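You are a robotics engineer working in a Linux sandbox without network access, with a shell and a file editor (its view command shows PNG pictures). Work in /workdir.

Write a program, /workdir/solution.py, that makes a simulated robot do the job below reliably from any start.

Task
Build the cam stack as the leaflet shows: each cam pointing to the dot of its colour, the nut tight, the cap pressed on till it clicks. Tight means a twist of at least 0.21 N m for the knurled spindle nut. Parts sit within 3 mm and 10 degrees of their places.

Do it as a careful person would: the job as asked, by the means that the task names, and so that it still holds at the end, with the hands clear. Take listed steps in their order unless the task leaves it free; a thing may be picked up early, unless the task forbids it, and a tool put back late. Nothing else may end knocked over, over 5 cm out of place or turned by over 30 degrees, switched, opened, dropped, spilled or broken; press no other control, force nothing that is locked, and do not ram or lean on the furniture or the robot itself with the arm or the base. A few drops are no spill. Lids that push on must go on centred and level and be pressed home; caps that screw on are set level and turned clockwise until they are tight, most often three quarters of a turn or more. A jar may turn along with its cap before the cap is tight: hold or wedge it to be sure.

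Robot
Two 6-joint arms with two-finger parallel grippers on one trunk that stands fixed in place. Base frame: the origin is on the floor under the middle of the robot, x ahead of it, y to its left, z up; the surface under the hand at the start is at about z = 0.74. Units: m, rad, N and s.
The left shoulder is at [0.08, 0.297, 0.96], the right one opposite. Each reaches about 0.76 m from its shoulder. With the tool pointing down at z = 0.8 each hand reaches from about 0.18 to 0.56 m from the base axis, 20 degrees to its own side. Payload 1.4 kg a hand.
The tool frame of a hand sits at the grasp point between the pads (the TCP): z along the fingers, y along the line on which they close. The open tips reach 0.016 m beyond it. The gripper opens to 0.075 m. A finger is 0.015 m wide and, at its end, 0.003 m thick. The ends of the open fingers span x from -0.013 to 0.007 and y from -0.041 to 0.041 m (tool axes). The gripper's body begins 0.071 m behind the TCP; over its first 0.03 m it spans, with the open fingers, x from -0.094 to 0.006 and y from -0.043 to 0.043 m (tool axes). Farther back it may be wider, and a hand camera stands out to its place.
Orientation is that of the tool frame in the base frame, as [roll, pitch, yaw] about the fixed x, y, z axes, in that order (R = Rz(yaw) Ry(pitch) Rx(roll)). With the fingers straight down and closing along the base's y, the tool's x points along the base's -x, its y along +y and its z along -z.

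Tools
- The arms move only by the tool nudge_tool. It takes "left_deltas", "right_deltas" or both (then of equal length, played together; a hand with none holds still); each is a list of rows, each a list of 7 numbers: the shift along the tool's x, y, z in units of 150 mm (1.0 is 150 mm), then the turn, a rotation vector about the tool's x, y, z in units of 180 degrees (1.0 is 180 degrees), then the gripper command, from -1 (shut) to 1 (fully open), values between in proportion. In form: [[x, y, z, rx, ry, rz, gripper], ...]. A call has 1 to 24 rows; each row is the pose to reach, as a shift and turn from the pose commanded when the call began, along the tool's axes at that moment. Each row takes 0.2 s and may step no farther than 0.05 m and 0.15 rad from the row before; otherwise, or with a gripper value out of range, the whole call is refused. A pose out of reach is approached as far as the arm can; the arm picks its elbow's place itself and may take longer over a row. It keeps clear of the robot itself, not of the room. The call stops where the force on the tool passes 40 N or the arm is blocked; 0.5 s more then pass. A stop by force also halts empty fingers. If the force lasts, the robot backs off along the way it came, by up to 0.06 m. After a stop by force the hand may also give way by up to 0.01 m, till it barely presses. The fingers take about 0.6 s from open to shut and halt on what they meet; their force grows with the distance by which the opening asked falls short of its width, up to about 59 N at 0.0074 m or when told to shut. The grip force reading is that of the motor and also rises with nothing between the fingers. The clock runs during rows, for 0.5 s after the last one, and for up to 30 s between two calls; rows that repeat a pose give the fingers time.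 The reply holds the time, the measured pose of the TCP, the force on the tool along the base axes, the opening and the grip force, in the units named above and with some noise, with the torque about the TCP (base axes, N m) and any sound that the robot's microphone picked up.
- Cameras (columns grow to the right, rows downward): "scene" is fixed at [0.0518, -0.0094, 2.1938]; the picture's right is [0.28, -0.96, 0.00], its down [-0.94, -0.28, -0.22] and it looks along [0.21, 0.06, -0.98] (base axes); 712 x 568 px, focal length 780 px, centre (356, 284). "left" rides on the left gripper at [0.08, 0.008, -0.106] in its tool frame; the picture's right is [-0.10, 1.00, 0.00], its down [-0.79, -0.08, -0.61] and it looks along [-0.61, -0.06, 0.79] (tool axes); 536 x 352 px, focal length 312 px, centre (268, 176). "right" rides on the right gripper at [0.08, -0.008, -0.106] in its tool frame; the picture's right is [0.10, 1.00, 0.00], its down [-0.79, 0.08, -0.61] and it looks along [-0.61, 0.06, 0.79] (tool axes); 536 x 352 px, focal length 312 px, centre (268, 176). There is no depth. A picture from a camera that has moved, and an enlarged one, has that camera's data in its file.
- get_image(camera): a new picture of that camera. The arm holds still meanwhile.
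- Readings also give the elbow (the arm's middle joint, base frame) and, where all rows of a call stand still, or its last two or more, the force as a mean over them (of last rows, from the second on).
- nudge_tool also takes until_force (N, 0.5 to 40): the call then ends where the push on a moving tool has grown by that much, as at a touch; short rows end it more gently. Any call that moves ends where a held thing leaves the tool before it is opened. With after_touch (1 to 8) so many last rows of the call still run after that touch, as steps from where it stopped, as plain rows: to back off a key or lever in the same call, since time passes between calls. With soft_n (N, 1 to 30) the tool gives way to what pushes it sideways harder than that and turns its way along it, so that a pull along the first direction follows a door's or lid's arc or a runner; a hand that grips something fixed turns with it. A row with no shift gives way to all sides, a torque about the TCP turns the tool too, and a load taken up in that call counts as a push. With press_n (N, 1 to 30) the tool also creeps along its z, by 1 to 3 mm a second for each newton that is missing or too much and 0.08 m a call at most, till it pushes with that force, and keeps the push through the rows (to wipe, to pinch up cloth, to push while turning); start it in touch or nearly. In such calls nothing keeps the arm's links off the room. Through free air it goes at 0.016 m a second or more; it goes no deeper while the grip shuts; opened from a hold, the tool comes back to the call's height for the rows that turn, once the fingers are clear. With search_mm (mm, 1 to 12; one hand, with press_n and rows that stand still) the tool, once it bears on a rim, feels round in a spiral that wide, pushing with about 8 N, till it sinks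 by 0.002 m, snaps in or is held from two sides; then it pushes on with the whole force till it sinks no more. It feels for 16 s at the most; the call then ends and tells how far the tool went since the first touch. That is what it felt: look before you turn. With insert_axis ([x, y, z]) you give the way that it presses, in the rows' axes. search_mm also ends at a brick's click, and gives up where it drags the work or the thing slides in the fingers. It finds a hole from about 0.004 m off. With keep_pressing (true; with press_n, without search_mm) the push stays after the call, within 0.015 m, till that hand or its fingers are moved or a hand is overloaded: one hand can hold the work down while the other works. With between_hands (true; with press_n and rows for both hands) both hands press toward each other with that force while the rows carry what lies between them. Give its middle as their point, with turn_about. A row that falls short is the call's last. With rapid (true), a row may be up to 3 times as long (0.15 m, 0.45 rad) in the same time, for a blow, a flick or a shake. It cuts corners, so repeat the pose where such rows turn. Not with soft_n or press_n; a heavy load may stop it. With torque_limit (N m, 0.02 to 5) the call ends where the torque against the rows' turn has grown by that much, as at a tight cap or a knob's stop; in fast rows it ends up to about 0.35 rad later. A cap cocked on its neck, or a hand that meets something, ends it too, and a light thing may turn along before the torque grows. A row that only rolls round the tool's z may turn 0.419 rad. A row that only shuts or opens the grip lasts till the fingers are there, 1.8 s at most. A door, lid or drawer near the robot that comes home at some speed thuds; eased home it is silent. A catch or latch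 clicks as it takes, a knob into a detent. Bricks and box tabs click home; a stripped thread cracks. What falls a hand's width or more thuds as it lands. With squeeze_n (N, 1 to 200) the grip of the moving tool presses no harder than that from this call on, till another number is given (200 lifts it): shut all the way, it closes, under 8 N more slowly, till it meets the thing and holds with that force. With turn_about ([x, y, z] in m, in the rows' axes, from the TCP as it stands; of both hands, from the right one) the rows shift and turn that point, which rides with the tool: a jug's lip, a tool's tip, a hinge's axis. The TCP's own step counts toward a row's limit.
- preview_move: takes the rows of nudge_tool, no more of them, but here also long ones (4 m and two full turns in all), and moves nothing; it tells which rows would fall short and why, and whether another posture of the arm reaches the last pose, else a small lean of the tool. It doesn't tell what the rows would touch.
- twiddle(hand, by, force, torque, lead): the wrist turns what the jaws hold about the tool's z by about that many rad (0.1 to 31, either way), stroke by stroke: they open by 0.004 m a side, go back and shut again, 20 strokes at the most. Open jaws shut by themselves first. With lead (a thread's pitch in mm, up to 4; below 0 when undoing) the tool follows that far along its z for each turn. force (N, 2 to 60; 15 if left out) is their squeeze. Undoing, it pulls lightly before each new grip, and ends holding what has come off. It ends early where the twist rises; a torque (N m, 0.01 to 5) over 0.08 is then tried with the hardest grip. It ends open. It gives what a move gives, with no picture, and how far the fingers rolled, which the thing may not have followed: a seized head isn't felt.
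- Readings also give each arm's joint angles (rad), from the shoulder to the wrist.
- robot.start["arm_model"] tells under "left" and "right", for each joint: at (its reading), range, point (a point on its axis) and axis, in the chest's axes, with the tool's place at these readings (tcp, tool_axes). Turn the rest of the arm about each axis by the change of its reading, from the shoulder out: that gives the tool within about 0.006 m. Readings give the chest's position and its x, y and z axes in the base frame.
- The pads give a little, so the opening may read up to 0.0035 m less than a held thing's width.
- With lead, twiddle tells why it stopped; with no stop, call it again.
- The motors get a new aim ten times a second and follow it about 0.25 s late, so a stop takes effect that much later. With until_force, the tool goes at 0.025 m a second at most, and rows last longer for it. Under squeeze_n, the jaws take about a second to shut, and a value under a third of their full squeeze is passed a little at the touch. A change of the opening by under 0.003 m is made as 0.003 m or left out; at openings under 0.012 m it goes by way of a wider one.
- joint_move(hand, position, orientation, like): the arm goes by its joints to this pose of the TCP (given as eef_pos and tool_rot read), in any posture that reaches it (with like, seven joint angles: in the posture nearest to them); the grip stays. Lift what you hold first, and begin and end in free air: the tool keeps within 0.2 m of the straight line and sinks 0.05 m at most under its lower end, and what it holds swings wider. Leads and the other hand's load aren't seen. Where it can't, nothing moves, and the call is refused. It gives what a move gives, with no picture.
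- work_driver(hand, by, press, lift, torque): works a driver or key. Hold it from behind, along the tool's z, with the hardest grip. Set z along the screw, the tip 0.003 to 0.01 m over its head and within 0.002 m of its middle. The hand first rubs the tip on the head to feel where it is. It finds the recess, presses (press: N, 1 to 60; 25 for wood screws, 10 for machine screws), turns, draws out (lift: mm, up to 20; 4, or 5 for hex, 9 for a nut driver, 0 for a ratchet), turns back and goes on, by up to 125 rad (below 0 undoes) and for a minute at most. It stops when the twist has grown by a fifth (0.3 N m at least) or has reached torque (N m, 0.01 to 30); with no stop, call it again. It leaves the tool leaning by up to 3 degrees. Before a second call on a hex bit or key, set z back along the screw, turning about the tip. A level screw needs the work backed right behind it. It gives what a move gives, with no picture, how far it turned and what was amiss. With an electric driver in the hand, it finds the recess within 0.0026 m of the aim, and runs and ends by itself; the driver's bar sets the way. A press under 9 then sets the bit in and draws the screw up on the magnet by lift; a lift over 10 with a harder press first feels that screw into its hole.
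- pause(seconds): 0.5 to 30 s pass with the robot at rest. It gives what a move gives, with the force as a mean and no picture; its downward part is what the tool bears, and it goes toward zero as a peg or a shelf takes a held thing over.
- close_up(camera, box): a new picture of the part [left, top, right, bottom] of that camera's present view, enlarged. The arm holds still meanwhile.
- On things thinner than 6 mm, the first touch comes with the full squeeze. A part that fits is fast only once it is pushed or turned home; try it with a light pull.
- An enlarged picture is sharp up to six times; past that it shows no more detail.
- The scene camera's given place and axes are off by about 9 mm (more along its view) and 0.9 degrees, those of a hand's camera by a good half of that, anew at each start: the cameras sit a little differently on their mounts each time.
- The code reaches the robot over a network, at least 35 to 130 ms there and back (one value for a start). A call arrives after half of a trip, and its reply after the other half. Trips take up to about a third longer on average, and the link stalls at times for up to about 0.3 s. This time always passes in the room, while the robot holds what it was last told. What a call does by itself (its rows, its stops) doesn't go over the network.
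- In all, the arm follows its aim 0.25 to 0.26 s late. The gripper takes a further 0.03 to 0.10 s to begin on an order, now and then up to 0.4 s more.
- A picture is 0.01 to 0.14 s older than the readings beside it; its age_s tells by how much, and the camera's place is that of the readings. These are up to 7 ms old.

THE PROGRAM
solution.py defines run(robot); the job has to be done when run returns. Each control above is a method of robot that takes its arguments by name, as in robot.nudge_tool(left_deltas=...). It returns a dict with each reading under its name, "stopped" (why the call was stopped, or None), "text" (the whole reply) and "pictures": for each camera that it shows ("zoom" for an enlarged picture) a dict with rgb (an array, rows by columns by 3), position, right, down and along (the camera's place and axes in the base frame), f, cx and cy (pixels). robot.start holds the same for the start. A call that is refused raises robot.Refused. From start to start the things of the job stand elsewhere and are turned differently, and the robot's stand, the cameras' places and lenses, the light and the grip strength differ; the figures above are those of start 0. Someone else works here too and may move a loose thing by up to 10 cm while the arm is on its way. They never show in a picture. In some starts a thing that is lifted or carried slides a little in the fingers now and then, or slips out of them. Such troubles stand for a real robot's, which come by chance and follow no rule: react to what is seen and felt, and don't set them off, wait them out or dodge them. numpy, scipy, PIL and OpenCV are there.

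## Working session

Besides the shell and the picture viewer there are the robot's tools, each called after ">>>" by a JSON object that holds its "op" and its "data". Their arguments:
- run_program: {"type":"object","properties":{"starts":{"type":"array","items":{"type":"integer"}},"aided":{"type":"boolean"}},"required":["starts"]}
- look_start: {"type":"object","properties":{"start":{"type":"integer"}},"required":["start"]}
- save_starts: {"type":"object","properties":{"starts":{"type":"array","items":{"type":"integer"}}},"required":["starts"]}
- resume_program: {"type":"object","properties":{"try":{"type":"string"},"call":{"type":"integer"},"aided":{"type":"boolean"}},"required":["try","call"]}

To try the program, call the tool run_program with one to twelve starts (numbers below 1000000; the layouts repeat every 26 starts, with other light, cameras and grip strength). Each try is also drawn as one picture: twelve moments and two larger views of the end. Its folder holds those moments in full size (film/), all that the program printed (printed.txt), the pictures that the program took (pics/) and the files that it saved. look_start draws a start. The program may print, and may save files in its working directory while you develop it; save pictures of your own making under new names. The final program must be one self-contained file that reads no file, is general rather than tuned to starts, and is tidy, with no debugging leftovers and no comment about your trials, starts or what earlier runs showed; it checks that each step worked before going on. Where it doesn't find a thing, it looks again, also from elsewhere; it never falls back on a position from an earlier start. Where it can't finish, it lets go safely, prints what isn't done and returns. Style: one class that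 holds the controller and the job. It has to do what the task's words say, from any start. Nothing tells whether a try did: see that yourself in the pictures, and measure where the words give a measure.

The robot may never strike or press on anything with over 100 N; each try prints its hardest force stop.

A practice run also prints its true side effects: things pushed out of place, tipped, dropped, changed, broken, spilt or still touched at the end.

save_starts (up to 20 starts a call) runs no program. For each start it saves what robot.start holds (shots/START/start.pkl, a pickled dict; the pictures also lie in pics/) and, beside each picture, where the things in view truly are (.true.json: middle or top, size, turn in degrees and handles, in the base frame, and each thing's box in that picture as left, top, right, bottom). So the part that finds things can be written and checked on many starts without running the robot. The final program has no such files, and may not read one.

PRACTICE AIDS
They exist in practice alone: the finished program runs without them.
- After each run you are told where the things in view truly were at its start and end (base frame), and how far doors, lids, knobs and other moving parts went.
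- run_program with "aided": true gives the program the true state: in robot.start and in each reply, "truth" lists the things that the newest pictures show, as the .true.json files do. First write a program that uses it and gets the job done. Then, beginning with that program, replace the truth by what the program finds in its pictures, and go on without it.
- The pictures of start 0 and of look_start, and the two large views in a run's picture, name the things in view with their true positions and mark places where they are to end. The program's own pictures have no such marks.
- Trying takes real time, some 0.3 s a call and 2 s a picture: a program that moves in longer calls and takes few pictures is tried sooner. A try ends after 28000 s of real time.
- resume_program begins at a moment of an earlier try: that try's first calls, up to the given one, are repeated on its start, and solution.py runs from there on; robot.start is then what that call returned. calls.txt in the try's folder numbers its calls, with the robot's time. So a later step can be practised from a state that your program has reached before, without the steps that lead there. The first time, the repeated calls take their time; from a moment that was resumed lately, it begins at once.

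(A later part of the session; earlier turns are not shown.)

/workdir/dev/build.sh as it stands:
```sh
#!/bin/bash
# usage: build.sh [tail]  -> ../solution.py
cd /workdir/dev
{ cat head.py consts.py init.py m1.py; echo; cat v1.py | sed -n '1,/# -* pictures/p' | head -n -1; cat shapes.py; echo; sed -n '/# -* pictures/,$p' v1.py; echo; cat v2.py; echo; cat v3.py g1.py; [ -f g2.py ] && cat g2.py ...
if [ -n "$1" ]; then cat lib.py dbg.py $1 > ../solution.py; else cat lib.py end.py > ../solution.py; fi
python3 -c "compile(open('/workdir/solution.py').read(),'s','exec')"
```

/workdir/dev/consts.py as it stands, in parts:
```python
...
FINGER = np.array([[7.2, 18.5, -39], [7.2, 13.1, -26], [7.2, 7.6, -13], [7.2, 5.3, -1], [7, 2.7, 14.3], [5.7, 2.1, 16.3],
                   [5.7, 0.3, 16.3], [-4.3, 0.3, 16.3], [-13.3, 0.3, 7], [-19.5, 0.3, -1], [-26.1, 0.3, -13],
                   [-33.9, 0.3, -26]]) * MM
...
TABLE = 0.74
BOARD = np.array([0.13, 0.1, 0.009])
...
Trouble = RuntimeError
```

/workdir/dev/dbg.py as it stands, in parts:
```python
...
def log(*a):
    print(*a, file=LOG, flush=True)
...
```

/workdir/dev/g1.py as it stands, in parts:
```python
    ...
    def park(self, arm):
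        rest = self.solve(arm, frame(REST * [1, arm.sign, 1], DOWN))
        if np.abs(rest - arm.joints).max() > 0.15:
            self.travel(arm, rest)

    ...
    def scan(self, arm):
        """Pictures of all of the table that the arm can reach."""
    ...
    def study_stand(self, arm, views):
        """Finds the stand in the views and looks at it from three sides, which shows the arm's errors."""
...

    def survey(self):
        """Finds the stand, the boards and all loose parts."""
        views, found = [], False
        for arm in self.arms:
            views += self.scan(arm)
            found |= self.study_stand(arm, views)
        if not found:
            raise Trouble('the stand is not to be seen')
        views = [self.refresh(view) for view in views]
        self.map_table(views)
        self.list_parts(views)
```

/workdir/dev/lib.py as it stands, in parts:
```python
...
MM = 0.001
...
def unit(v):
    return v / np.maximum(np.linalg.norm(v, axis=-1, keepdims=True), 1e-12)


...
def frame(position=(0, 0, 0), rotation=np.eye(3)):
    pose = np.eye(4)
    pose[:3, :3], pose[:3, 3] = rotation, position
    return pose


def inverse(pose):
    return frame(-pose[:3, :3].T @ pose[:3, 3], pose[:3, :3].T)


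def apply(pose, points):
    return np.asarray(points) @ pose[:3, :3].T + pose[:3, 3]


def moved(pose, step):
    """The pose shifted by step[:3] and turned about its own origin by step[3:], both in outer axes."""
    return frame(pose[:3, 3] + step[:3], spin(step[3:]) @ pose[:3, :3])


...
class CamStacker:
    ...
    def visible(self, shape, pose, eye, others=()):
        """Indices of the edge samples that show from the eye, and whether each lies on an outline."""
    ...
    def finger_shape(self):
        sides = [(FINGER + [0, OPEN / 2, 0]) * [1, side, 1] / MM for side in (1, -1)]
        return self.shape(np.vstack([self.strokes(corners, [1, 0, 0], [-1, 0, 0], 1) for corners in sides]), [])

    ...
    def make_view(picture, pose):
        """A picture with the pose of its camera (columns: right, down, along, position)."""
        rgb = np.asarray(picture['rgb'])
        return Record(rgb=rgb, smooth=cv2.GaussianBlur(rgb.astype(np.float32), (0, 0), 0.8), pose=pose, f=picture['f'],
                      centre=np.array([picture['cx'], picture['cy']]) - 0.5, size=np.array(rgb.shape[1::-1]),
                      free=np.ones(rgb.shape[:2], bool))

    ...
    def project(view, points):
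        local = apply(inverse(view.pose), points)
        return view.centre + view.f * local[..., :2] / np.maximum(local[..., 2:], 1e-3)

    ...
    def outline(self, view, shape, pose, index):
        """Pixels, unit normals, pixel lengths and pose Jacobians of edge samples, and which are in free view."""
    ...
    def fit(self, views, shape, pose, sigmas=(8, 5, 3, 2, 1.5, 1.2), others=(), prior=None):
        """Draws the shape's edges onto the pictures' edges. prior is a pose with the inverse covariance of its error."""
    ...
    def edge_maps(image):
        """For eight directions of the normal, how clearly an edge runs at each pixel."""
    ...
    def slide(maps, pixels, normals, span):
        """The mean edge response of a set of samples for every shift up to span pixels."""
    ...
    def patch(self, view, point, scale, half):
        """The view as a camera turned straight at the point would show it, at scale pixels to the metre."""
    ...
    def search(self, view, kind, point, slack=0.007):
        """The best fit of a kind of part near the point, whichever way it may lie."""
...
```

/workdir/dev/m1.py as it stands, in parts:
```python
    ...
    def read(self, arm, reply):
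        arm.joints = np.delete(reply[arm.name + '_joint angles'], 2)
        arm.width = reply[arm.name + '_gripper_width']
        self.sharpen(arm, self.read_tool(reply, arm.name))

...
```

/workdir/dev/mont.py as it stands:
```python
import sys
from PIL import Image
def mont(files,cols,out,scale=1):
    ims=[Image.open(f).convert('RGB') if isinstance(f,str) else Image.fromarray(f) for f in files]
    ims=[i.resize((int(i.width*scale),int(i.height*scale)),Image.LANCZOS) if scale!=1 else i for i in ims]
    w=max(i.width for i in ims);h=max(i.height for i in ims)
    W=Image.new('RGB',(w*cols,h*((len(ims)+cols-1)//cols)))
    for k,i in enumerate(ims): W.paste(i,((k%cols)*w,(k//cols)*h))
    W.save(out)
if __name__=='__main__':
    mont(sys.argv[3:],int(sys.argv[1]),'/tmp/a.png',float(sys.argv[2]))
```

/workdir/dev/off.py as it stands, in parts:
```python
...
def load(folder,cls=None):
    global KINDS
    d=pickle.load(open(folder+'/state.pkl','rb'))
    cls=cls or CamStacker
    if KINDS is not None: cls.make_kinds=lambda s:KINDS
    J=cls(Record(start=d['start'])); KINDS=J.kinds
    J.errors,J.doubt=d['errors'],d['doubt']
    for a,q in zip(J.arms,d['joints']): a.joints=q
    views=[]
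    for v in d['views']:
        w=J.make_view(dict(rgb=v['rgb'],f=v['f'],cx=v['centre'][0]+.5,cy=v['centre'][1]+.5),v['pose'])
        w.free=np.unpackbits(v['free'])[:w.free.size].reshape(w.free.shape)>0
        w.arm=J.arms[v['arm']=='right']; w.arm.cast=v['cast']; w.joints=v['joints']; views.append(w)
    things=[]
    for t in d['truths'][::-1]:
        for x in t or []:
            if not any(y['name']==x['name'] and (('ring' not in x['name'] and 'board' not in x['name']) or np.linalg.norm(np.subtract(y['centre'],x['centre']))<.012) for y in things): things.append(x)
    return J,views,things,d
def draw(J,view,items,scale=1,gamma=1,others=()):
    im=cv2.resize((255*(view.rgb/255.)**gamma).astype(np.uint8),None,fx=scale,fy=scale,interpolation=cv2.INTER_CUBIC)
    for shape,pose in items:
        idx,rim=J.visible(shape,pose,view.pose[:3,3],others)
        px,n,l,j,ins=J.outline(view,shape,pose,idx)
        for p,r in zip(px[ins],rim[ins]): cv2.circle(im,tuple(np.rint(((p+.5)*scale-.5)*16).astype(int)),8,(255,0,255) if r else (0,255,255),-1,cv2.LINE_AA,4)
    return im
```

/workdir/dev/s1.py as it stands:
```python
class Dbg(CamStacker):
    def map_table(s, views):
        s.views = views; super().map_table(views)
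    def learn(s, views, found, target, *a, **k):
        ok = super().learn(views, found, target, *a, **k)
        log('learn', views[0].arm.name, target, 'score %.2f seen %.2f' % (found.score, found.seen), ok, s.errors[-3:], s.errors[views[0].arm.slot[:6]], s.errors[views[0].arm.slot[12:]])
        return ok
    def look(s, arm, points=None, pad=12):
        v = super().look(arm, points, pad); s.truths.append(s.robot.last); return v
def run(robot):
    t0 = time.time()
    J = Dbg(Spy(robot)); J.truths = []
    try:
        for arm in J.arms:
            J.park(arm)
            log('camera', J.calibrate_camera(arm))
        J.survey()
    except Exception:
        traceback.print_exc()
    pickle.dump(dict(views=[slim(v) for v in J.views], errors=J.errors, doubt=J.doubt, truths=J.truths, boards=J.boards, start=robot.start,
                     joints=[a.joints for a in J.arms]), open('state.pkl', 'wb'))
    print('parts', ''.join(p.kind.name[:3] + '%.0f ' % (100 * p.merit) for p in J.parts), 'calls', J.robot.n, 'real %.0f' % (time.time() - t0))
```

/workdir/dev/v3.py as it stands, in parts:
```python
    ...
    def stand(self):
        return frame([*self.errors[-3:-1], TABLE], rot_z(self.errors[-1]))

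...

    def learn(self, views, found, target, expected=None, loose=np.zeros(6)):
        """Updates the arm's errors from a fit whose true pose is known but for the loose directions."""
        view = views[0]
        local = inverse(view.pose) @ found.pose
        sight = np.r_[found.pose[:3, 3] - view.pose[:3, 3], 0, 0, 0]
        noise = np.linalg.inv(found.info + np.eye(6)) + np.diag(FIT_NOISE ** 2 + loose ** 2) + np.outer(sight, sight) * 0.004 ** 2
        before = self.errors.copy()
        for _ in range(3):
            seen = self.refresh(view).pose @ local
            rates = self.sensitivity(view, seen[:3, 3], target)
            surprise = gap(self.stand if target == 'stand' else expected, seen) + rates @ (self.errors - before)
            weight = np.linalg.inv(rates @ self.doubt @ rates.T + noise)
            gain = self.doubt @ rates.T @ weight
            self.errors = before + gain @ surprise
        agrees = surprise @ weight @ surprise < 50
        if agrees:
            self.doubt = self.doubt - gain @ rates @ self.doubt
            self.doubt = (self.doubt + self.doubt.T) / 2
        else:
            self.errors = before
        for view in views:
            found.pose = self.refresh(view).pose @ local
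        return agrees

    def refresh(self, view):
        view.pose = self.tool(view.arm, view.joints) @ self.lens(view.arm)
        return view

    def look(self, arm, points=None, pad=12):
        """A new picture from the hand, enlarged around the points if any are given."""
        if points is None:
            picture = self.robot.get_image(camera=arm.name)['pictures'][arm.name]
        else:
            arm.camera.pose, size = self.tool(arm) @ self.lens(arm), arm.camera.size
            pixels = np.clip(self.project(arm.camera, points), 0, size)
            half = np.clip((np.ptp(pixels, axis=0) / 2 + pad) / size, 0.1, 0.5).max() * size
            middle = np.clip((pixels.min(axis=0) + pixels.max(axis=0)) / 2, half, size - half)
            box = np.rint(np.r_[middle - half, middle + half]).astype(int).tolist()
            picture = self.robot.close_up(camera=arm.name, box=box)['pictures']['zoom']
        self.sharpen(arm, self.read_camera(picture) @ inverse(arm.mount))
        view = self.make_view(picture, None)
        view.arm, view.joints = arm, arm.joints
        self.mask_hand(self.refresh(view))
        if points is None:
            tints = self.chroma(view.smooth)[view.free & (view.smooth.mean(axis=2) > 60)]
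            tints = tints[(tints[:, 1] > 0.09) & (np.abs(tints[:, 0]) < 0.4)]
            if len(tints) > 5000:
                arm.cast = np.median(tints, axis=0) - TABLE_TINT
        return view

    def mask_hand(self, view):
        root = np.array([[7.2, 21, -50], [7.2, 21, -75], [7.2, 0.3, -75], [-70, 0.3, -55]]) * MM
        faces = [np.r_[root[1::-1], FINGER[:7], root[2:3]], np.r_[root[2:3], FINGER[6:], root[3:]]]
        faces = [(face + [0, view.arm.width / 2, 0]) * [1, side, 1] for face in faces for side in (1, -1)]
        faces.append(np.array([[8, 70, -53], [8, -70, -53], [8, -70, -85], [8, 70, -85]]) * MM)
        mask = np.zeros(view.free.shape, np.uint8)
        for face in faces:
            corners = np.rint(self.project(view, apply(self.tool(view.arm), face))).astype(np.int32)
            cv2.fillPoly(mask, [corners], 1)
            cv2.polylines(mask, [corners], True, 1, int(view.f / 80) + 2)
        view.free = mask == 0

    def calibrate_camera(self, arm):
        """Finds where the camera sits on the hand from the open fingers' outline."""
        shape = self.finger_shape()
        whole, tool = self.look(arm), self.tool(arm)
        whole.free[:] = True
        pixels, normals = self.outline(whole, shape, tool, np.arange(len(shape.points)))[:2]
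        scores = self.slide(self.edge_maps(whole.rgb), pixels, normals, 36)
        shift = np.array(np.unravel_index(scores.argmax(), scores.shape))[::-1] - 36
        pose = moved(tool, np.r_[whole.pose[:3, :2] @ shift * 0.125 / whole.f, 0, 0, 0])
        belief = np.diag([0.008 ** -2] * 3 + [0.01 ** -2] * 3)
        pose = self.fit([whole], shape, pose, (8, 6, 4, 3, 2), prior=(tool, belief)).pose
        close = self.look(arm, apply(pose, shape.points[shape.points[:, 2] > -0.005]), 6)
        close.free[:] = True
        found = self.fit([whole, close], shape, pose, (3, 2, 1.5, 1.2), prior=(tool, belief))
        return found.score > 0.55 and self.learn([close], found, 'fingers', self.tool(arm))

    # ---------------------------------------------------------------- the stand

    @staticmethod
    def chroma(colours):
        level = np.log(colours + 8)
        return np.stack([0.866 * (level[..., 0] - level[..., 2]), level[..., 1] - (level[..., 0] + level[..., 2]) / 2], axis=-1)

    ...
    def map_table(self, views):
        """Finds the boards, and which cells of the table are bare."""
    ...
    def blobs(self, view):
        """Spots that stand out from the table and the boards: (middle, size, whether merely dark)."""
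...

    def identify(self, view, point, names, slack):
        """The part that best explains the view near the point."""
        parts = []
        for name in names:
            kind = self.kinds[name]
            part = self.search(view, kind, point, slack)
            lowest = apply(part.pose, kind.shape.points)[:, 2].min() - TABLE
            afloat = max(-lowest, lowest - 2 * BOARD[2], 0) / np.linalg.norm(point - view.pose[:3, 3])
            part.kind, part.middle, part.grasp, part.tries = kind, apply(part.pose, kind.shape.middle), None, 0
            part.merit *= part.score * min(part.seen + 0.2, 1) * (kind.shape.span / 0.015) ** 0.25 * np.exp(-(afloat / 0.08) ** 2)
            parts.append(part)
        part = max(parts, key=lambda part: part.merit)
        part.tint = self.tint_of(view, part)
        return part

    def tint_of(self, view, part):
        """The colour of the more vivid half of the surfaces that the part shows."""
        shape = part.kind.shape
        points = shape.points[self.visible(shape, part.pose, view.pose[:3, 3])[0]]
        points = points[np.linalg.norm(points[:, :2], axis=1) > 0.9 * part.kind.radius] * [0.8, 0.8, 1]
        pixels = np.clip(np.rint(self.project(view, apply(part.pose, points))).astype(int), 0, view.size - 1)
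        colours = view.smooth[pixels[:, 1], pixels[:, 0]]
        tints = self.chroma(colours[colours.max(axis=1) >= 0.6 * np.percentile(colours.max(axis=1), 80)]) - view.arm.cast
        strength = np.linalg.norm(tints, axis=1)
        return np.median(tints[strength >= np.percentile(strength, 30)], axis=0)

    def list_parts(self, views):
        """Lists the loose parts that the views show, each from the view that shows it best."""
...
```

View /tmp/a.png

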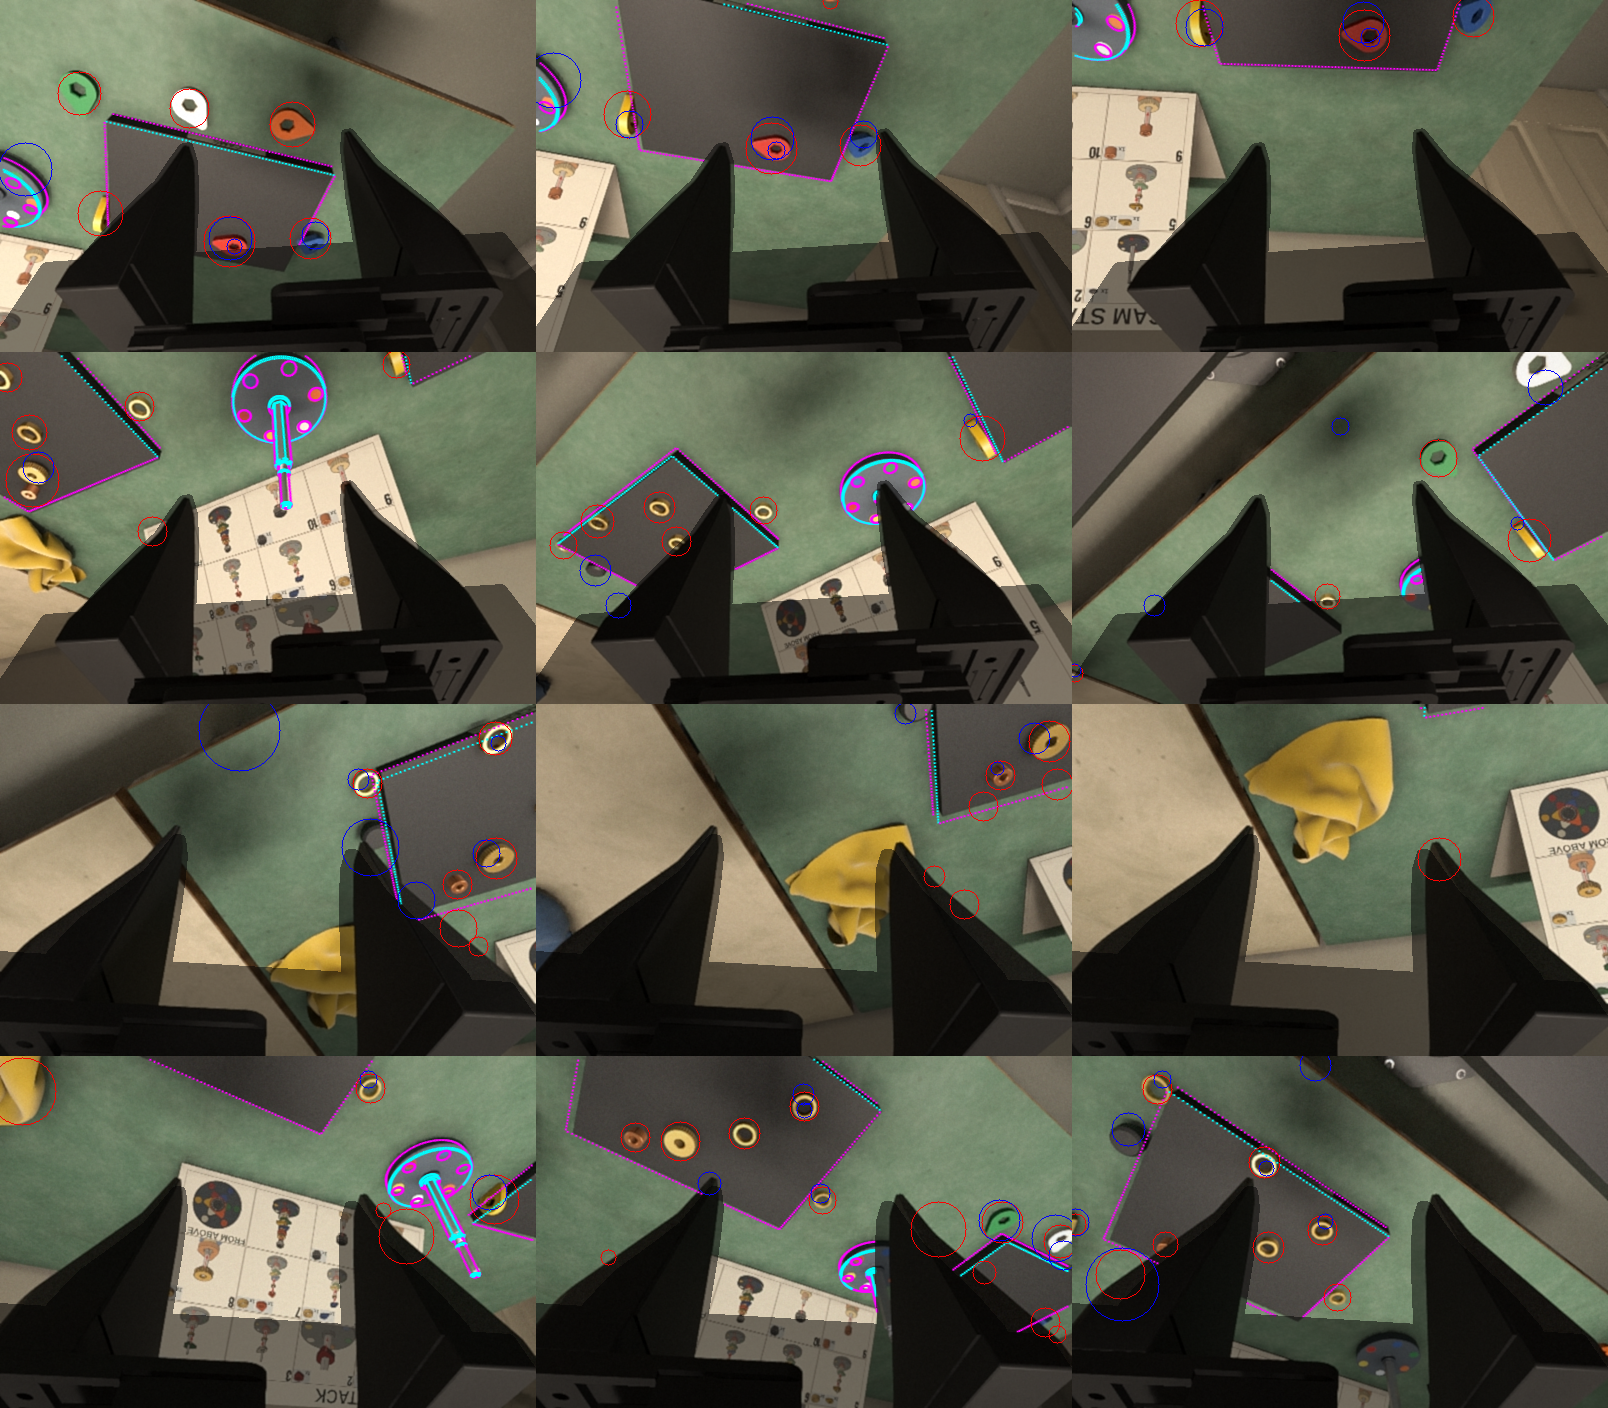

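```bash
cd /workdir/runs/012_start0; ls pics | head -30; head -12 calls.txt | cut -c1-200; python3 ../../dev/mont.py 2 1.3 $(ls pics/*.png | grep -v '^pics/000' | head -4)
```

```text
000_left.json
000_left.png
000_right.json
000_right.png
000_scene.json
000_scene.png
002_left.json
002_left.png
003_zoom.json
003_zoom.png
005_right.json
005_right.png
006_zoom.json
006_zoom.png
009_left.json
009_left.png
011_left.json
011_left.png
013_left.json
013_left.png
016_left.json
016_left.png
018_left.json
018_left.png
020_left.json
020_left.png
023_left.json
023_left.png
024_zoom.json
024_zoom.png
1 2.5 s nudge_tool
2 2.6 s get_image
3 2.9 s close_up
4 4.6 s nudge_tool
5 4.7 s get_image
6 5.0 s close_up
7 7.1 s nudge_tool
8 7.2 s get_image
9 9.8 s nudge_tool
10 10.0 s get_image
11 11.8 s nudge_tool
12 12.0 s get_image
```

View /tmp/a.png

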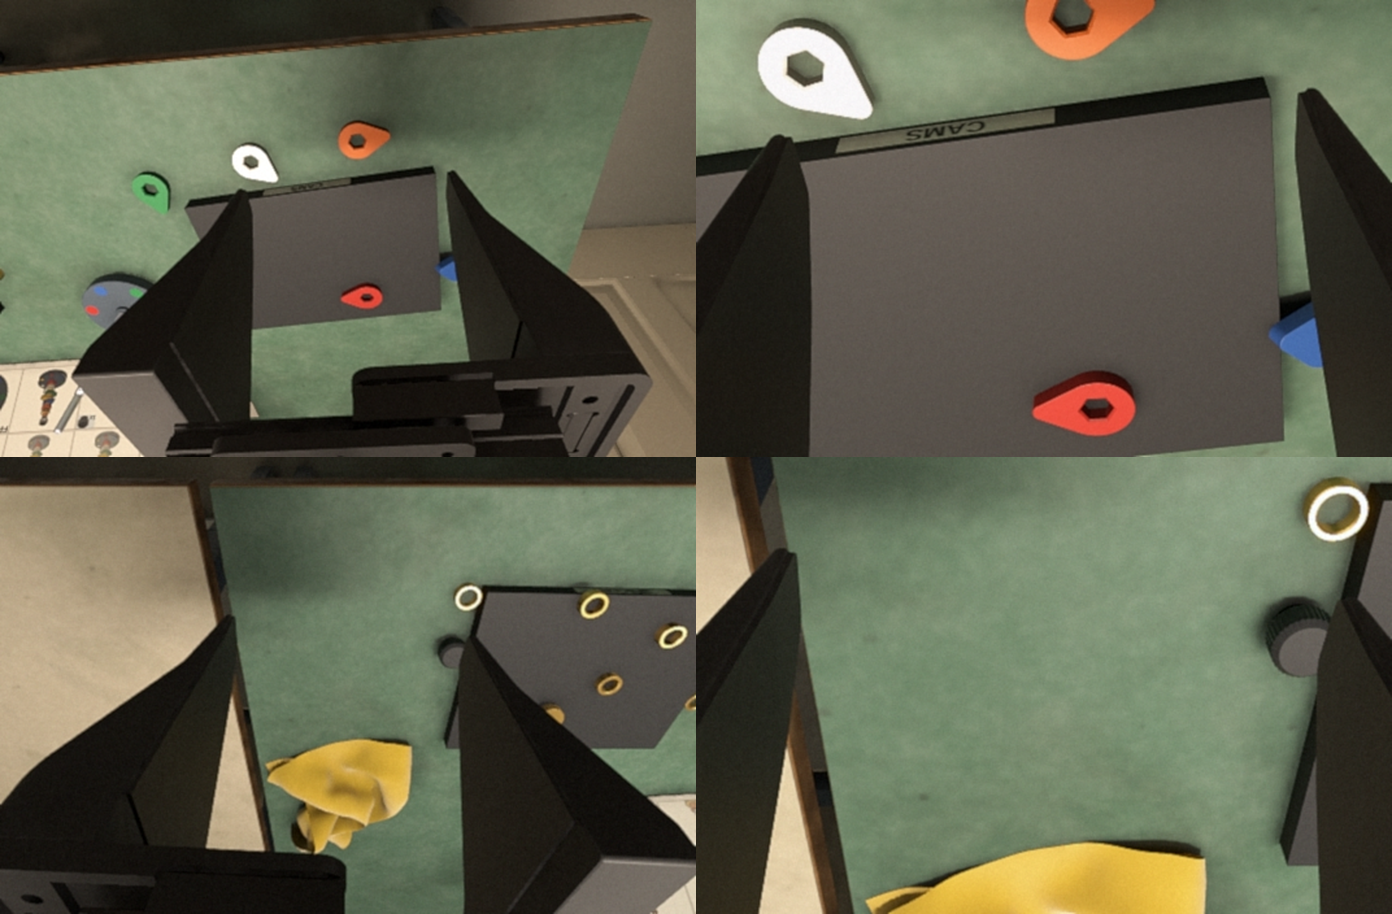

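```bash
cd /workdir/dev; python3 - <<'EOF'
s=open('v3.py').read()
a=s.index("    def mask_hand(self, view):"); b=s.index("    # ---------------------------------------------------------------- the stand")
s=s[:a]+'''    def mask_hand(self, view):
        """Marks the pixels that the hand itself covers."""
        root = np.array([[7.2, 21, -50], [7.2, 21, -75], [7.2, 0.3, -75], [-70, 0.3, -55]]) * MM
        faces = [np.r_[root[1::-1], FINGER[:7], root[2:3]], np.r_[root[2:3], FINGER[6:], root[3:]]]
        faces = [(face + [0, view.width / 2, 0]) * [1, side, 1] for face in faces for side in (1, -1)]
        faces.append(np.array([[8, 60, -60], [8, -60, -60], [8, -60, -85], [8, 60, -85]]) * MM)
        mask = np.zeros(view.free.shape, np.uint8)
        for face in faces:
            corners = np.rint(self.project(view, apply(self.tool(view.arm, view.joints), face))).astype(np.int32)
            cv2.fillPoly(mask, [corners], 1)
            cv2.polylines(mask, [corners], True, 1, int(view.f / 80) + 2)
        view.free = mask == 0

    def calibrate_camera(self, arm, views):
        """Finds where the camera sits on the hand from the open fingers' outline, which all the views share."""
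        last, shape = self.refresh(views[-1]), self.finger_shape()
        picture = dict(rgb=np.mean([view.rgb for view in views], axis=0), f=last.f, cx=last.centre[0] + 0.5, cy=last.centre[1] + 0.5)
        blend, tool = self.make_view(picture, last.pose), self.tool(arm, last.joints)
        blend.arm, blend.joints = arm, last.joints
        maps, options = self.edge_maps(blend.rgb), []
        for offset in itertools.product(np.arange(-15, 16, 5) * MM, repeat=3):
            pose = tool @ frame(offset)
            scores = self.slide(maps, *self.outline(blend, shape, pose, np.arange(len(shape.points)))[:2], 7)
            shift = np.array(np.unravel_index(scores.argmax(), scores.shape))[::-1] - 7
            options.append((scores.max(), moved(pose, np.r_[blend.pose[:3, :2] @ shift * 0.125 / blend.f, 0, 0, 0])))
        belief = np.diag([0.008 ** -2] * 3 + [0.01 ** -2] * 3)
        found = self.fit([blend], shape, max(options, key=lambda option: option[0])[1], (5, 4, 3, 2, 1.5, 1.2), prior=(tool, belief))
        if found.score < 0.5 or not self.learn([blend], found, 'fingers', tool):
            raise Trouble('the %s camera does not show its fingers' % arm.name)
        for view in views:
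            self.mask_hand(self.refresh(view))

'''+s[b:]
s=s.replace("view.arm, view.joints = arm, arm.joints\n","view.arm, view.joints, view.width = arm, arm.joints, arm.width\n")
open('v3.py','w').write(s)
s=open('g1.py').read()
a=s.index("    def survey(self):")
s=s[:a]+'''    def survey(self):
        """Finds the stand, the boards and all loose parts."""
        views, found = [], False
        for arm in self.arms:
            own = self.scan(arm)
            if self.bare is None:
                self.calibrate_camera(arm, own)
            views += own
            found |= self.study_stand(arm, views)
        if not found:
            raise Trouble('the stand is not to be seen')
        views = [self.refresh(view) for view in views]
        self.map_table(views)
        self.list_parts(views)
'''
open('g1.py','w').write(s)
s=open('s1.py').read()
s=s.replace("""        for arm in J.arms:
            J.park(arm)
            log('camera', J.calibrate_camera(arm))
""","")
s=s.replace("    def learn(","    def list_parts(s, views): pass\n    def learn(")
s=s.replace("J.truths = []","J.truths = []; J.views = []")
open('s1.py','w').write(s)
s=open('off.py').read()
s=s.replace("w.joints=v['joints'];","w.joints=v['joints']; w.width=.075;")
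open('off.py','w').write(s)
EOF
./build.sh s1.py
```

```text
(no output)
```

>>> {"op": "run_program", "data": {"starts": [0,11,18,22], "aided": true}}

```text
start 0: the program ran to its end; ended at 59 s after 40 calls; force stops 0; side effects: none; picture: runs/013_start0/film.png
truly, at the start (base frame, m): spindle stand middle [0.532, 0.128, 0.826], turned -39.0 degrees; red cam middle [0.519, 0.431, 0.762], turned -90.0 degrees; brass spacer ring middle [0.368, -0.114, 0.762], turned 31.0 degrees; white cam middle [0.343, 0.338, 0.744], turned 44.0 degrees; brass spacer ring middle [0.426, -0.152, 0.762], turned 98.0 degrees; green cam middle [0.368, 0.223, 0.744], turned 9.0 degrees; brass spacer ring middle [0.334, -0.204, 0.762], turned 134.0 degrees; yellow cam middle [0.53, 0.257, 0.755], turned -175.0 degrees; brass spacer ring middle [0.467, -0.022, 0.744], turned -74.0 degrees; blue cam middle [0.487, 0.541, 0.755], turned -110.0 degrees; brass spacer ring middle [0.334, -0.314, 0.744], turned -176.0 degrees; orange cam middle [0.323, 0.446, 0.744], turned 97.0 degrees; bronze bearing sleeve middle [0.489, -0.248, 0.765], turned 55.0 degrees; knurled spindle nut middle [0.467, -0.206, 0.765], turned -92.0 degrees; black spindle cap middle [0.39, -0.32, 0.751], turned 126.0 degrees; black parts board middle [0.428, -0.174, 0.749], turned -92.0 degrees
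truly, at the end (base frame, m): spindle stand middle [0.532, 0.128, 0.826], turned -39.0 degrees; red cam middle [0.519, 0.431, 0.762], turned -90.0 degrees; brass spacer ring middle [0.368, -0.114, 0.762], turned 31.0 degrees; white cam middle [0.343, 0.338, 0.744], turned 44.0 degrees; brass spacer ring middle [0.426, -0.152, 0.762], turned 98.0 degrees; green cam middle [0.368, 0.223, 0.744], turned 9.0 degrees; brass spacer ring middle [0.334, -0.204, 0.762], turned 134.0 degrees; yellow cam middle [0.53, 0.257, 0.755], turned -175.0 degrees; brass spacer ring middle [0.467, -0.022, 0.744], turned -74.0 degrees; blue cam middle [0.487, 0.541, 0.755], turned -110.0 degrees; brass spacer ring middle [0.334, -0.314, 0.744], turned -176.0 degrees; orange cam middle [0.323, 0.446, 0.744], turned 97.0 degrees; bronze bearing sleeve middle [0.489, -0.248, 0.765], turned 55.0 degrees; knurled spindle nut middle [0.467, -0.206, 0.765], turned -92.0 degrees; black spindle cap middle [0.39, -0.32, 0.751], turned 126.0 degrees; black parts board middle [0.47, 0.392, 0.749], turned -85.0 degrees
parts  calls 40 real 67

start 11: the program ran to its end; ended at 53 s after 42 calls; force stops 0; side effects: none; picture: runs/013_start11/film.png
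truly, at the start (base frame, m): spindle stand middle [0.599, -0.031, 0.826], turned -20.0 degrees; red cam middle [0.619, 0.414, 0.762], turned -166.0 degrees; brass spacer ring middle [0.506, -0.185, 0.762], turned -94.0 degrees; white cam middle [0.423, 0.147, 0.744], turned 83.0 degrees; brass spacer ring middle [0.409, -0.386, 0.752], turned -100.0 degrees; green cam middle [0.572, 0.304, 0.762], turned -162.0 degrees; brass spacer ring middle [0.513, -0.421, 0.752], turned 175.0 degrees; yellow cam middle [0.645, 0.294, 0.762], turned -64.0 degrees; brass spacer ring middle [0.67, -0.166, 0.744], turned 92.0 degrees; blue cam middle [0.617, 0.482, 0.755], turned 0.0 degrees; brass spacer ring middle [0.471, -0.242, 0.762], turned 139.0 degrees; orange cam middle [0.487, 0.243, 0.744], turned -68.0 degrees; bronze bearing sleeve middle [0.449, -0.433, 0.747], turned -2.0 degrees; knurled spindle nut middle [0.572, -0.32, 0.765], turned -98.0 degrees; black spindle cap middle [0.465, -0.302, 0.769], turned 151.0 degrees; black parts board middle [0.537, -0.283, 0.749], turned -98.0 degrees
truly, at the end (base frame, m): spindle stand middle [0.599, -0.031, 0.826], turned -20.0 degrees; red cam middle [0.619, 0.414, 0.762], turned -166.0 degrees; brass spacer ring middle [0.506, -0.185, 0.762], turned -94.0 degrees; white cam middle [0.423, 0.147, 0.744], turned 83.0 degrees; brass spacer ring middle [0.409, -0.386, 0.752], turned -100.0 degrees; green cam middle [0.572, 0.304, 0.762], turned -162.0 degrees; brass spacer ring middle [0.513, -0.421, 0.752], turned 175.0 degrees; yellow cam middle [0.645, 0.294, 0.762], turned -64.0 degrees; brass spacer ring middle [0.67, -0.166, 0.744], turned 92.0 degrees; blue cam middle [0.617, 0.482, 0.755], turned 0.0 degrees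; brass spacer ring middle [0.471, -0.242, 0.762], turned 139.0 degrees; orange cam middle [0.487, 0.243, 0.744], turned -68.0 degrees; bronze bearing sleeve middle [0.449, -0.433, 0.747], turned -2.0 degrees; knurled spindle nut middle [0.572, -0.32, 0.765], turned -98.0 degrees; black spindle cap middle [0.465, -0.302, 0.769], turned 151.0 degrees; black parts board middle [0.537, -0.283, 0.749], turned -98.0 degrees
parts  calls 42 real 63

start 18: the program ran to its end; ended at 55 s after 40 calls; force stops 0; side effects: none; picture: runs/013_start18/film.png
truly, at the start (base frame, m): spindle stand middle [0.547, -0.017, 0.826], turned 84.0 degrees; red cam middle [0.603, 0.319, 0.762], turned 73.0 degrees; brass spacer ring middle [0.484, -0.141, 0.762], turned -84.0 degrees; white cam middle [0.469, 0.183, 0.762], turned 53.0 degrees; brass spacer ring middle [0.481, -0.412, 0.752], turned -153.0 degrees; green cam middle [0.454, 0.433, 0.762], turned -173.0 degrees; brass spacer ring middle [0.557, -0.316, 0.762], turned -89.0 degrees; yellow cam middle [0.612, 0.229, 0.762], turned 22.0 degrees; brass spacer ring middle [0.54, -0.156, 0.762], turned -177.0 degrees; blue cam middle [0.601, 0.403, 0.762], turned 47.0 degrees; brass spacer ring middle [0.429, -0.285, 0.744], turned -152.0 degrees; orange cam middle [0.522, 0.274, 0.762], turned 37.0 degrees; bronze bearing sleeve middle [0.45, -0.231, 0.765], turned 144.0 degrees; knurled spindle nut middle [0.597, -0.281, 0.765], turned -81.0 degrees; black spindle cap middle [0.415, -0.369, 0.751], turned 112.0 degrees; black parts board middle [0.555, 0.31, 0.749], turned -87.0 degrees
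truly, at the end (base frame, m): spindle stand middle [0.547, -0.017, 0.826], turned 84.0 degrees; red cam middle [0.603, 0.319, 0.762], turned 73.0 degrees; brass spacer ring middle [0.484, -0.141, 0.762], turned -84.0 degrees; white cam middle [0.469, 0.183, 0.762], turned 53.0 degrees; brass spacer ring middle [0.481, -0.412, 0.752], turned -153.0 degrees; green cam middle [0.454, 0.433, 0.762], turned -173.0 degrees; brass spacer ring middle [0.557, -0.316, 0.762], turned -89.0 degrees; yellow cam middle [0.612, 0.229, 0.762], turned 22.0 degrees; brass spacer ring middle [0.54, -0.156, 0.762], turned -177.0 degrees; blue cam middle [0.601, 0.403, 0.762], turned 47.0 degrees; brass spacer ring middle [0.429, -0.285, 0.744], turned -152.0 degrees; orange cam middle [0.522, 0.274, 0.762], turned 37.0 degrees; bronze bearing sleeve middle [0.45, -0.231, 0.765], turned 144.0 degrees; knurled spindle nut middle [0.597, -0.281, 0.765], turned -81.0 degrees; black spindle cap middle [0.415, -0.369, 0.751], turned 112.0 degrees; black parts board middle [0.552, -0.257, 0.749], turned -81.0 degrees
parts  calls 40 real 64

start 22: the program ran to its end; ended at 54 s after 40 calls; force stops 0; side effects: none; picture: runs/013_start22/film.png
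truly, at the start (base frame, m): spindle stand middle [0.533, -0.017, 0.826], turned 73.0 degrees; red cam middle [0.542, 0.356, 0.762], turned 170.0 degrees; brass spacer ring middle [0.463, -0.125, 0.752], turned -2.0 degrees; white cam middle [0.363, 0.374, 0.744], turned 34.0 degrees; brass spacer ring middle [0.382, -0.246, 0.744], turned -47.0 degrees; green cam middle [0.37, 0.262, 0.754], turned -164.0 degrees; brass spacer ring middle [0.514, -0.409, 0.752], turned 2.0 degrees; yellow cam middle [0.531, 0.21, 0.762], turned 139.0 degrees; brass spacer ring middle [0.59, -0.193, 0.762], turned 79.0 degrees; blue cam middle [0.552, 0.419, 0.762], turned 39.0 degrees; brass spacer ring middle [0.527, -0.234, 0.762], turned -8.0 degrees; orange cam middle [0.504, 0.298, 0.762], turned 8.0 degrees; bronze bearing sleeve middle [0.565, -0.359, 0.765], turned -78.0 degrees; knurled spindle nut middle [0.55, -0.301, 0.765], turned -90.0 degrees; black spindle cap middle [0.418, -0.438, 0.755], turned -3.0 degrees; black parts board middle [0.494, 0.333, 0.749], turned -95.0 degrees
truly, at the end (base frame, m): spindle stand middle [0.533, -0.017, 0.826], turned 73.0 degrees; red cam middle [0.542, 0.356, 0.762], turned 170.0 degrees; brass spacer ring middle [0.463, -0.125, 0.752], turned -2.0 degrees; white cam middle [0.363, 0.374, 0.744], turned 34.0 degrees; brass spacer ring middle [0.382, -0.246, 0.744], turned -47.0 degrees; green cam middle [0.37, 0.262, 0.754], turned -164.0 degrees; brass spacer ring middle [0.514, -0.409, 0.752], turned 2.0 degrees; yellow cam middle [0.531, 0.21, 0.762], turned 139.0 degrees; brass spacer ring middle [0.59, -0.193, 0.762], turned 79.0 degrees; blue cam middle [0.552, 0.419, 0.762], turned 39.0 degrees; brass spacer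 ring middle [0.527, -0.234, 0.762], turned -8.0 degrees; orange cam middle [0.504, 0.298, 0.762], turned 8.0 degrees; bronze bearing sleeve middle [0.565, -0.359, 0.765], turned -78.0 degrees; knurled spindle nut middle [0.55, -0.301, 0.765], turned -90.0 degrees; black spindle cap middle [0.418, -0.438, 0.755], turned -3.0 degrees; black parts board middle [0.494, 0.333, 0.749], turned -95.0 degrees
parts  calls 40 real 63
```

```bash
cd /workdir/dev; grep -h fingers ../runs/013*/log.txt | cut -c1-50; python3 - <<'EOF'
s=open('v3.py').read()
a=s.index("    def identify(self"); b=s.index("    def tint_of(")
s=s[:a]+'''    def support(self, place):
        """The height of the table or board at the place."""
        over = any((np.abs(apply(inverse(board), place)[:2]) < BOARD[:2]).all() for board in self.boards)
        return TABLE + 2 * BOARD[2] * over

    def set_down(self, view, kind, pose):
        """The pose shifted along the line of sight until the part rests on the table or on a board."""
        sight, lowest = unit(pose[:3, 3] - view.pose[:3, 3]), apply(pose, kind.shape.points)[:, 2].min()
        options = []
        for height in (TABLE, TABLE + 2 * BOARD[2]):
            shift = sight * (height - lowest) / min(sight[2], -0.1)
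            options.append((np.linalg.norm(shift) + (self.support(pose[:3, 3] + shift) != height), shift))
        return moved(pose, np.r_[min(options, key=lambda option: option[0])[1], 0, 0, 0])

    def identify(self, view, point, names, slack):
        """The part that best explains the view near the point."""
        parts = []
        for name in names:
            kind = self.kinds[name]
            found = self.search(view, kind, point, slack)
            pose = self.set_down(view, kind, found.pose)
            afloat = np.linalg.norm(pose[:3, 3] - found.pose[:3, 3]) / np.linalg.norm(point - view.pose[:3, 3])
            merit = found.merit * found.score * min(found.seen + 0.2, 1) * (kind.shape.span / 0.015) ** 0.25 * np.exp(-(afloat / 0.2) ** 2)
            parts.append(Record(kind=kind, pose=pose, merit=merit, tint=self.tint_of(view, kind, found.pose), grasp=None, tries=0))
        return max(parts, key=lambda part: part.merit)

    def tint_of(self, view, kind, pose):
        """The colour of the more vivid of the surfaces that a part shows."""
        points = kind.shape.points[self.visible(kind.shape, pose, view.pose[:3, 3])[0]]
        points = points[np.linalg.norm(points[:, :2], axis=1) > 0.9 * kind.radius] * [0.8, 0.8, 1]
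        pixels = np.clip(np.rint(self.project(view, apply(pose, points))).astype(int), 0, view.size - 1)
        colours = view.smooth[pixels[:, 1], pixels[:, 0]]
        tints = self.chroma(colours[colours.max(axis=1) >= 0.6 * np.percentile(colours.max(axis=1), 80)]) - view.arm.cast
        strength = np.linalg.norm(tints, axis=1)
        return np.median(tints[strength >= np.percentile(strength, 30)], axis=0)

    @staticmethod
    def middle(part):
        return apply(part.pose, part.kind.shape.middle)

    def list_parts(self, views):
        """Lists the loose parts that the views show, each from the view that shows it best."""
        spots = [(view, *spot) for view in views for spot in self.blobs(view)]
        spots.sort(key=lambda spot: (spot[3], np.linalg.norm(spot[1] - spot[0].pose[:3, 3]) - 2 * spot[2]))
        parts = []
        for view, point, size, merely_dark in spots:
            sight = unit(point - view.pose[:3, 3])
            near = [part.merit for part in parts if np.linalg.norm(np.cross(self.middle(part) - point, sight)) < part.kind.shape.span + 0.003]
            if sum(near) < (0.4 if merely_dark else 0.7):
                names = ['cap'] if merely_dark else ['ring', 'sleeve', 'nut'] + ['cam'] * int(size > 0.022)
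                parts.append(self.identify(view, point, names, 0.013 if merely_dark or size > 0.06 else 0.008))
        self.parts = []
        for part in sorted(parts, key=lambda part: -part.merit):
            apart = [np.linalg.norm((self.middle(part) - self.middle(other))[:2]) / (part.kind.shape.span + other.kind.shape.span)
                     for other in self.parts]
            if part.merit > 0.25 and min(apart, default=1) > 0.75:
                self.parts.append(part)
'''
open('v3.py','w').write(s)
EOF
./build.sh s1.py
cat > o2.py <<'EOF'
from off import *
for f in sys.argv[1:]:
    J,views,things,d=load(f); t0=time.time()
    J.map_table(views); t1=time.time(); n=[0]; idf=J.identify
    def cnt(*a): n[0]+=1; return idf(*a)
    J.identify=cnt
    J.list_parts(views)
    st=[t for t in things if 'stand' in t['name']][0]; off=J.stand[:2,3]-st['centre'][:2]
    print(f[-12:],'t %.0f %.0f n %d'%(t1-t0,time.time()-t1,n[0]),'stand off',off*1e3,'boards',len(J.boards))
    left=[t for t in things if not any(k in t['name'] for k in('stand','board'))]; out=[]
    for p in J.parts:
        e=[np.linalg.norm(p.pose[:2,3]-off-t['centre'][:2]) for t in left]; tilt=np.degrees(np.arccos(np.clip(p.pose[2,2],-1,1)))
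        if left and min(e)<.02:
            t=left.pop(int(np.argmin(e))); tt=t['tilt']
            if p.kind.flips: tilt=min(tilt,180-tilt); tt=min(tt,180-tt)
            out.append('%s%s %.2f e%.0f%s'%(p.kind.name,'' if p.kind.name in t['name'] else '!='+t['name'],p.merit,min(e)*1e3,'' if abs(tilt-tt)<8 else ' T%.0f/%d'%(tilt,tt)))
        else: out.append('FALSE %s %.2f %s'%(p.kind.name,p.merit,p.pose[:3,3].round(2)))
    print('  ','; '.join(out)); print('   MISSED',[(t['name'],t['centre'],t['tilt']) for t in left]) if left else 0
EOF
python3 o2.py ../runs/013*
```

```text
learn left fingers score 0.95 seen 1.00 True [0. 0
learn right fingers score 0.93 seen 1.00 True [ 0.
learn left fingers score 0.94 seen 1.00 True [0. 0
learn right fingers score 0.96 seen 1.00 True [ 0.
learn left fingers score 0.96 seen 1.00 True [0. 0
learn right fingers score 0.95 seen 1.00 True [ 0.
learn left fingers score 0.93 seen 1.00 True [0. 0
learn right fingers score 0.95 seen 1.00 True [ 0.
s/013_start0 t 0 11 n 41 stand off [-6.8989  1.0737] boards 2
   cam 0.86 e5; cam 0.86 e11; cam 0.84 e12; ring 0.83 e2 T22/0; cam 0.82 e4; FALSE cam 0.82 [ 0.64 -0.16  0.76]; ring 0.75 e11; nut 0.73 e2; cam 0.73 e3; sleeve 0.73 e3; cam!=brass spacer ring 0.71 e14 T67/0; ring 0.70 e6 T32/0; ring 0.70 e2; cam 0.68 e9; cap 0.65 e6; FALSE cam 0.62 [0.62 0.19 0.76]; FALSE cam 0.62 [ 0.5  -0.2   0.78]; FALSE cam 0.61 [ 0.58 -0.35  0.76]; FALSE cam 0.58 [ 0.34 -0.5   0.75]; FALSE cap 0.47 [ 0.31 -0.25  0.76]; FALSE cap 0.46 [ 0.49 -0.46  0.75]; FALSE cap 0.46 [0.47 0.16 0.76]; FALSE cap 0.46 [0.65 0.23 0.75]; FALSE cap 0.45 [0.3  0.32 0.75]; FALSE cap 0.45 [0.5  0.61 0.75]; FALSE cap 0.43 [ 0.21 -0.39  0.76]; FALSE ring 0.38 [ 0.52 -0.27  0.75]; FALSE cap 0.38 [ 0.66 -0.29  0.75]; FALSE cap 0.34 [ 0.22 -0.21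  0.76]; FALSE cap 0.27 [ 0.52 -0.35  0.75]; FALSE cap 0.27 [0.47 0.44 0.77]; FALSE nut 0.26 [0.34 0.44 0.76]Traceback (most recent call last):
  File "/workdir/dev/o2.py", line 18, in <module>
    print('  ','; '.join(out)); print('   MISSED',[(t['name'],t['centre'],t['tilt']) for t in left]) if left else 0
                                                                          ~^^^^^^^^
KeyError: 'tilt'
```

```bash
cd /workdir/dev; cat > o3.py <<'EOF'
from off import *
f=sys.argv[1]
J,views,things,d=load(f); J.map_table(views); idf=J.identify; sr=J.search; last={}
def s2(view,kind,point,slack):
    r=sr(view,kind,point,slack); last[kind.name]=r; return r
J.search=s2
def cnt(view,point,*a):
    p=idf(view,point,*a); p.view=view; p.found=last[p.kind.name]; p.point=point; return p
J.identify=cnt
J.list_parts(views); ims=[]
for p in J.parts:
    v=J.patch(p.view,p.point,2200,90); im=draw(J,v,[(p.kind.shape,p.found.pose)])
    cv2.putText(im,'%s %.2f s%.2f v%.2f'%(p.kind.name,p.merit,p.found.score,p.found.seen),(2,12),0,.42,(255,255,255))
    cv2.putText(im,'d%.2f/%.2f'%(np.linalg.norm(p.found.pose[:3,3]-v.pose[:3,3]),np.linalg.norm(p.pose[:3,3]-v.pose[:3,3])),(2,175),0,.42,(255,255,255)); ims.append(im)
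mont(ims,8,'/tmp/a.png')
EOF
python3 o3.py ../runs/013_start0; sed -i "s/t\['tilt'\]/t.get('tilt',-1)/g" o2.py; python3 - <<'EOF'
from off import *
J,views,things,d=load('../runs/013_start0')
for t in things: print(t['name'],t.get('tilt'),list(t.keys()) if 'tilt' not in t else '')
EOF
```

```text
spindle stand 0 
red cam 0 
brass spacer ring 0 
white cam 0 
brass spacer ring 0 
green cam 0 
brass spacer ring 0 
yellow cam 90 
brass spacer ring 0 
blue cam 26 
brass spacer ring 0 
orange cam 0 
bronze bearing sleeve 0 
knurled spindle nut 0 
black spindle cap 0 
black parts board 0 
black parts board 0 
cam stack leaflet 0 
duster None ['name', 'centre', 'corners', 'top_z', 'own_corners', 'lies_open']
```

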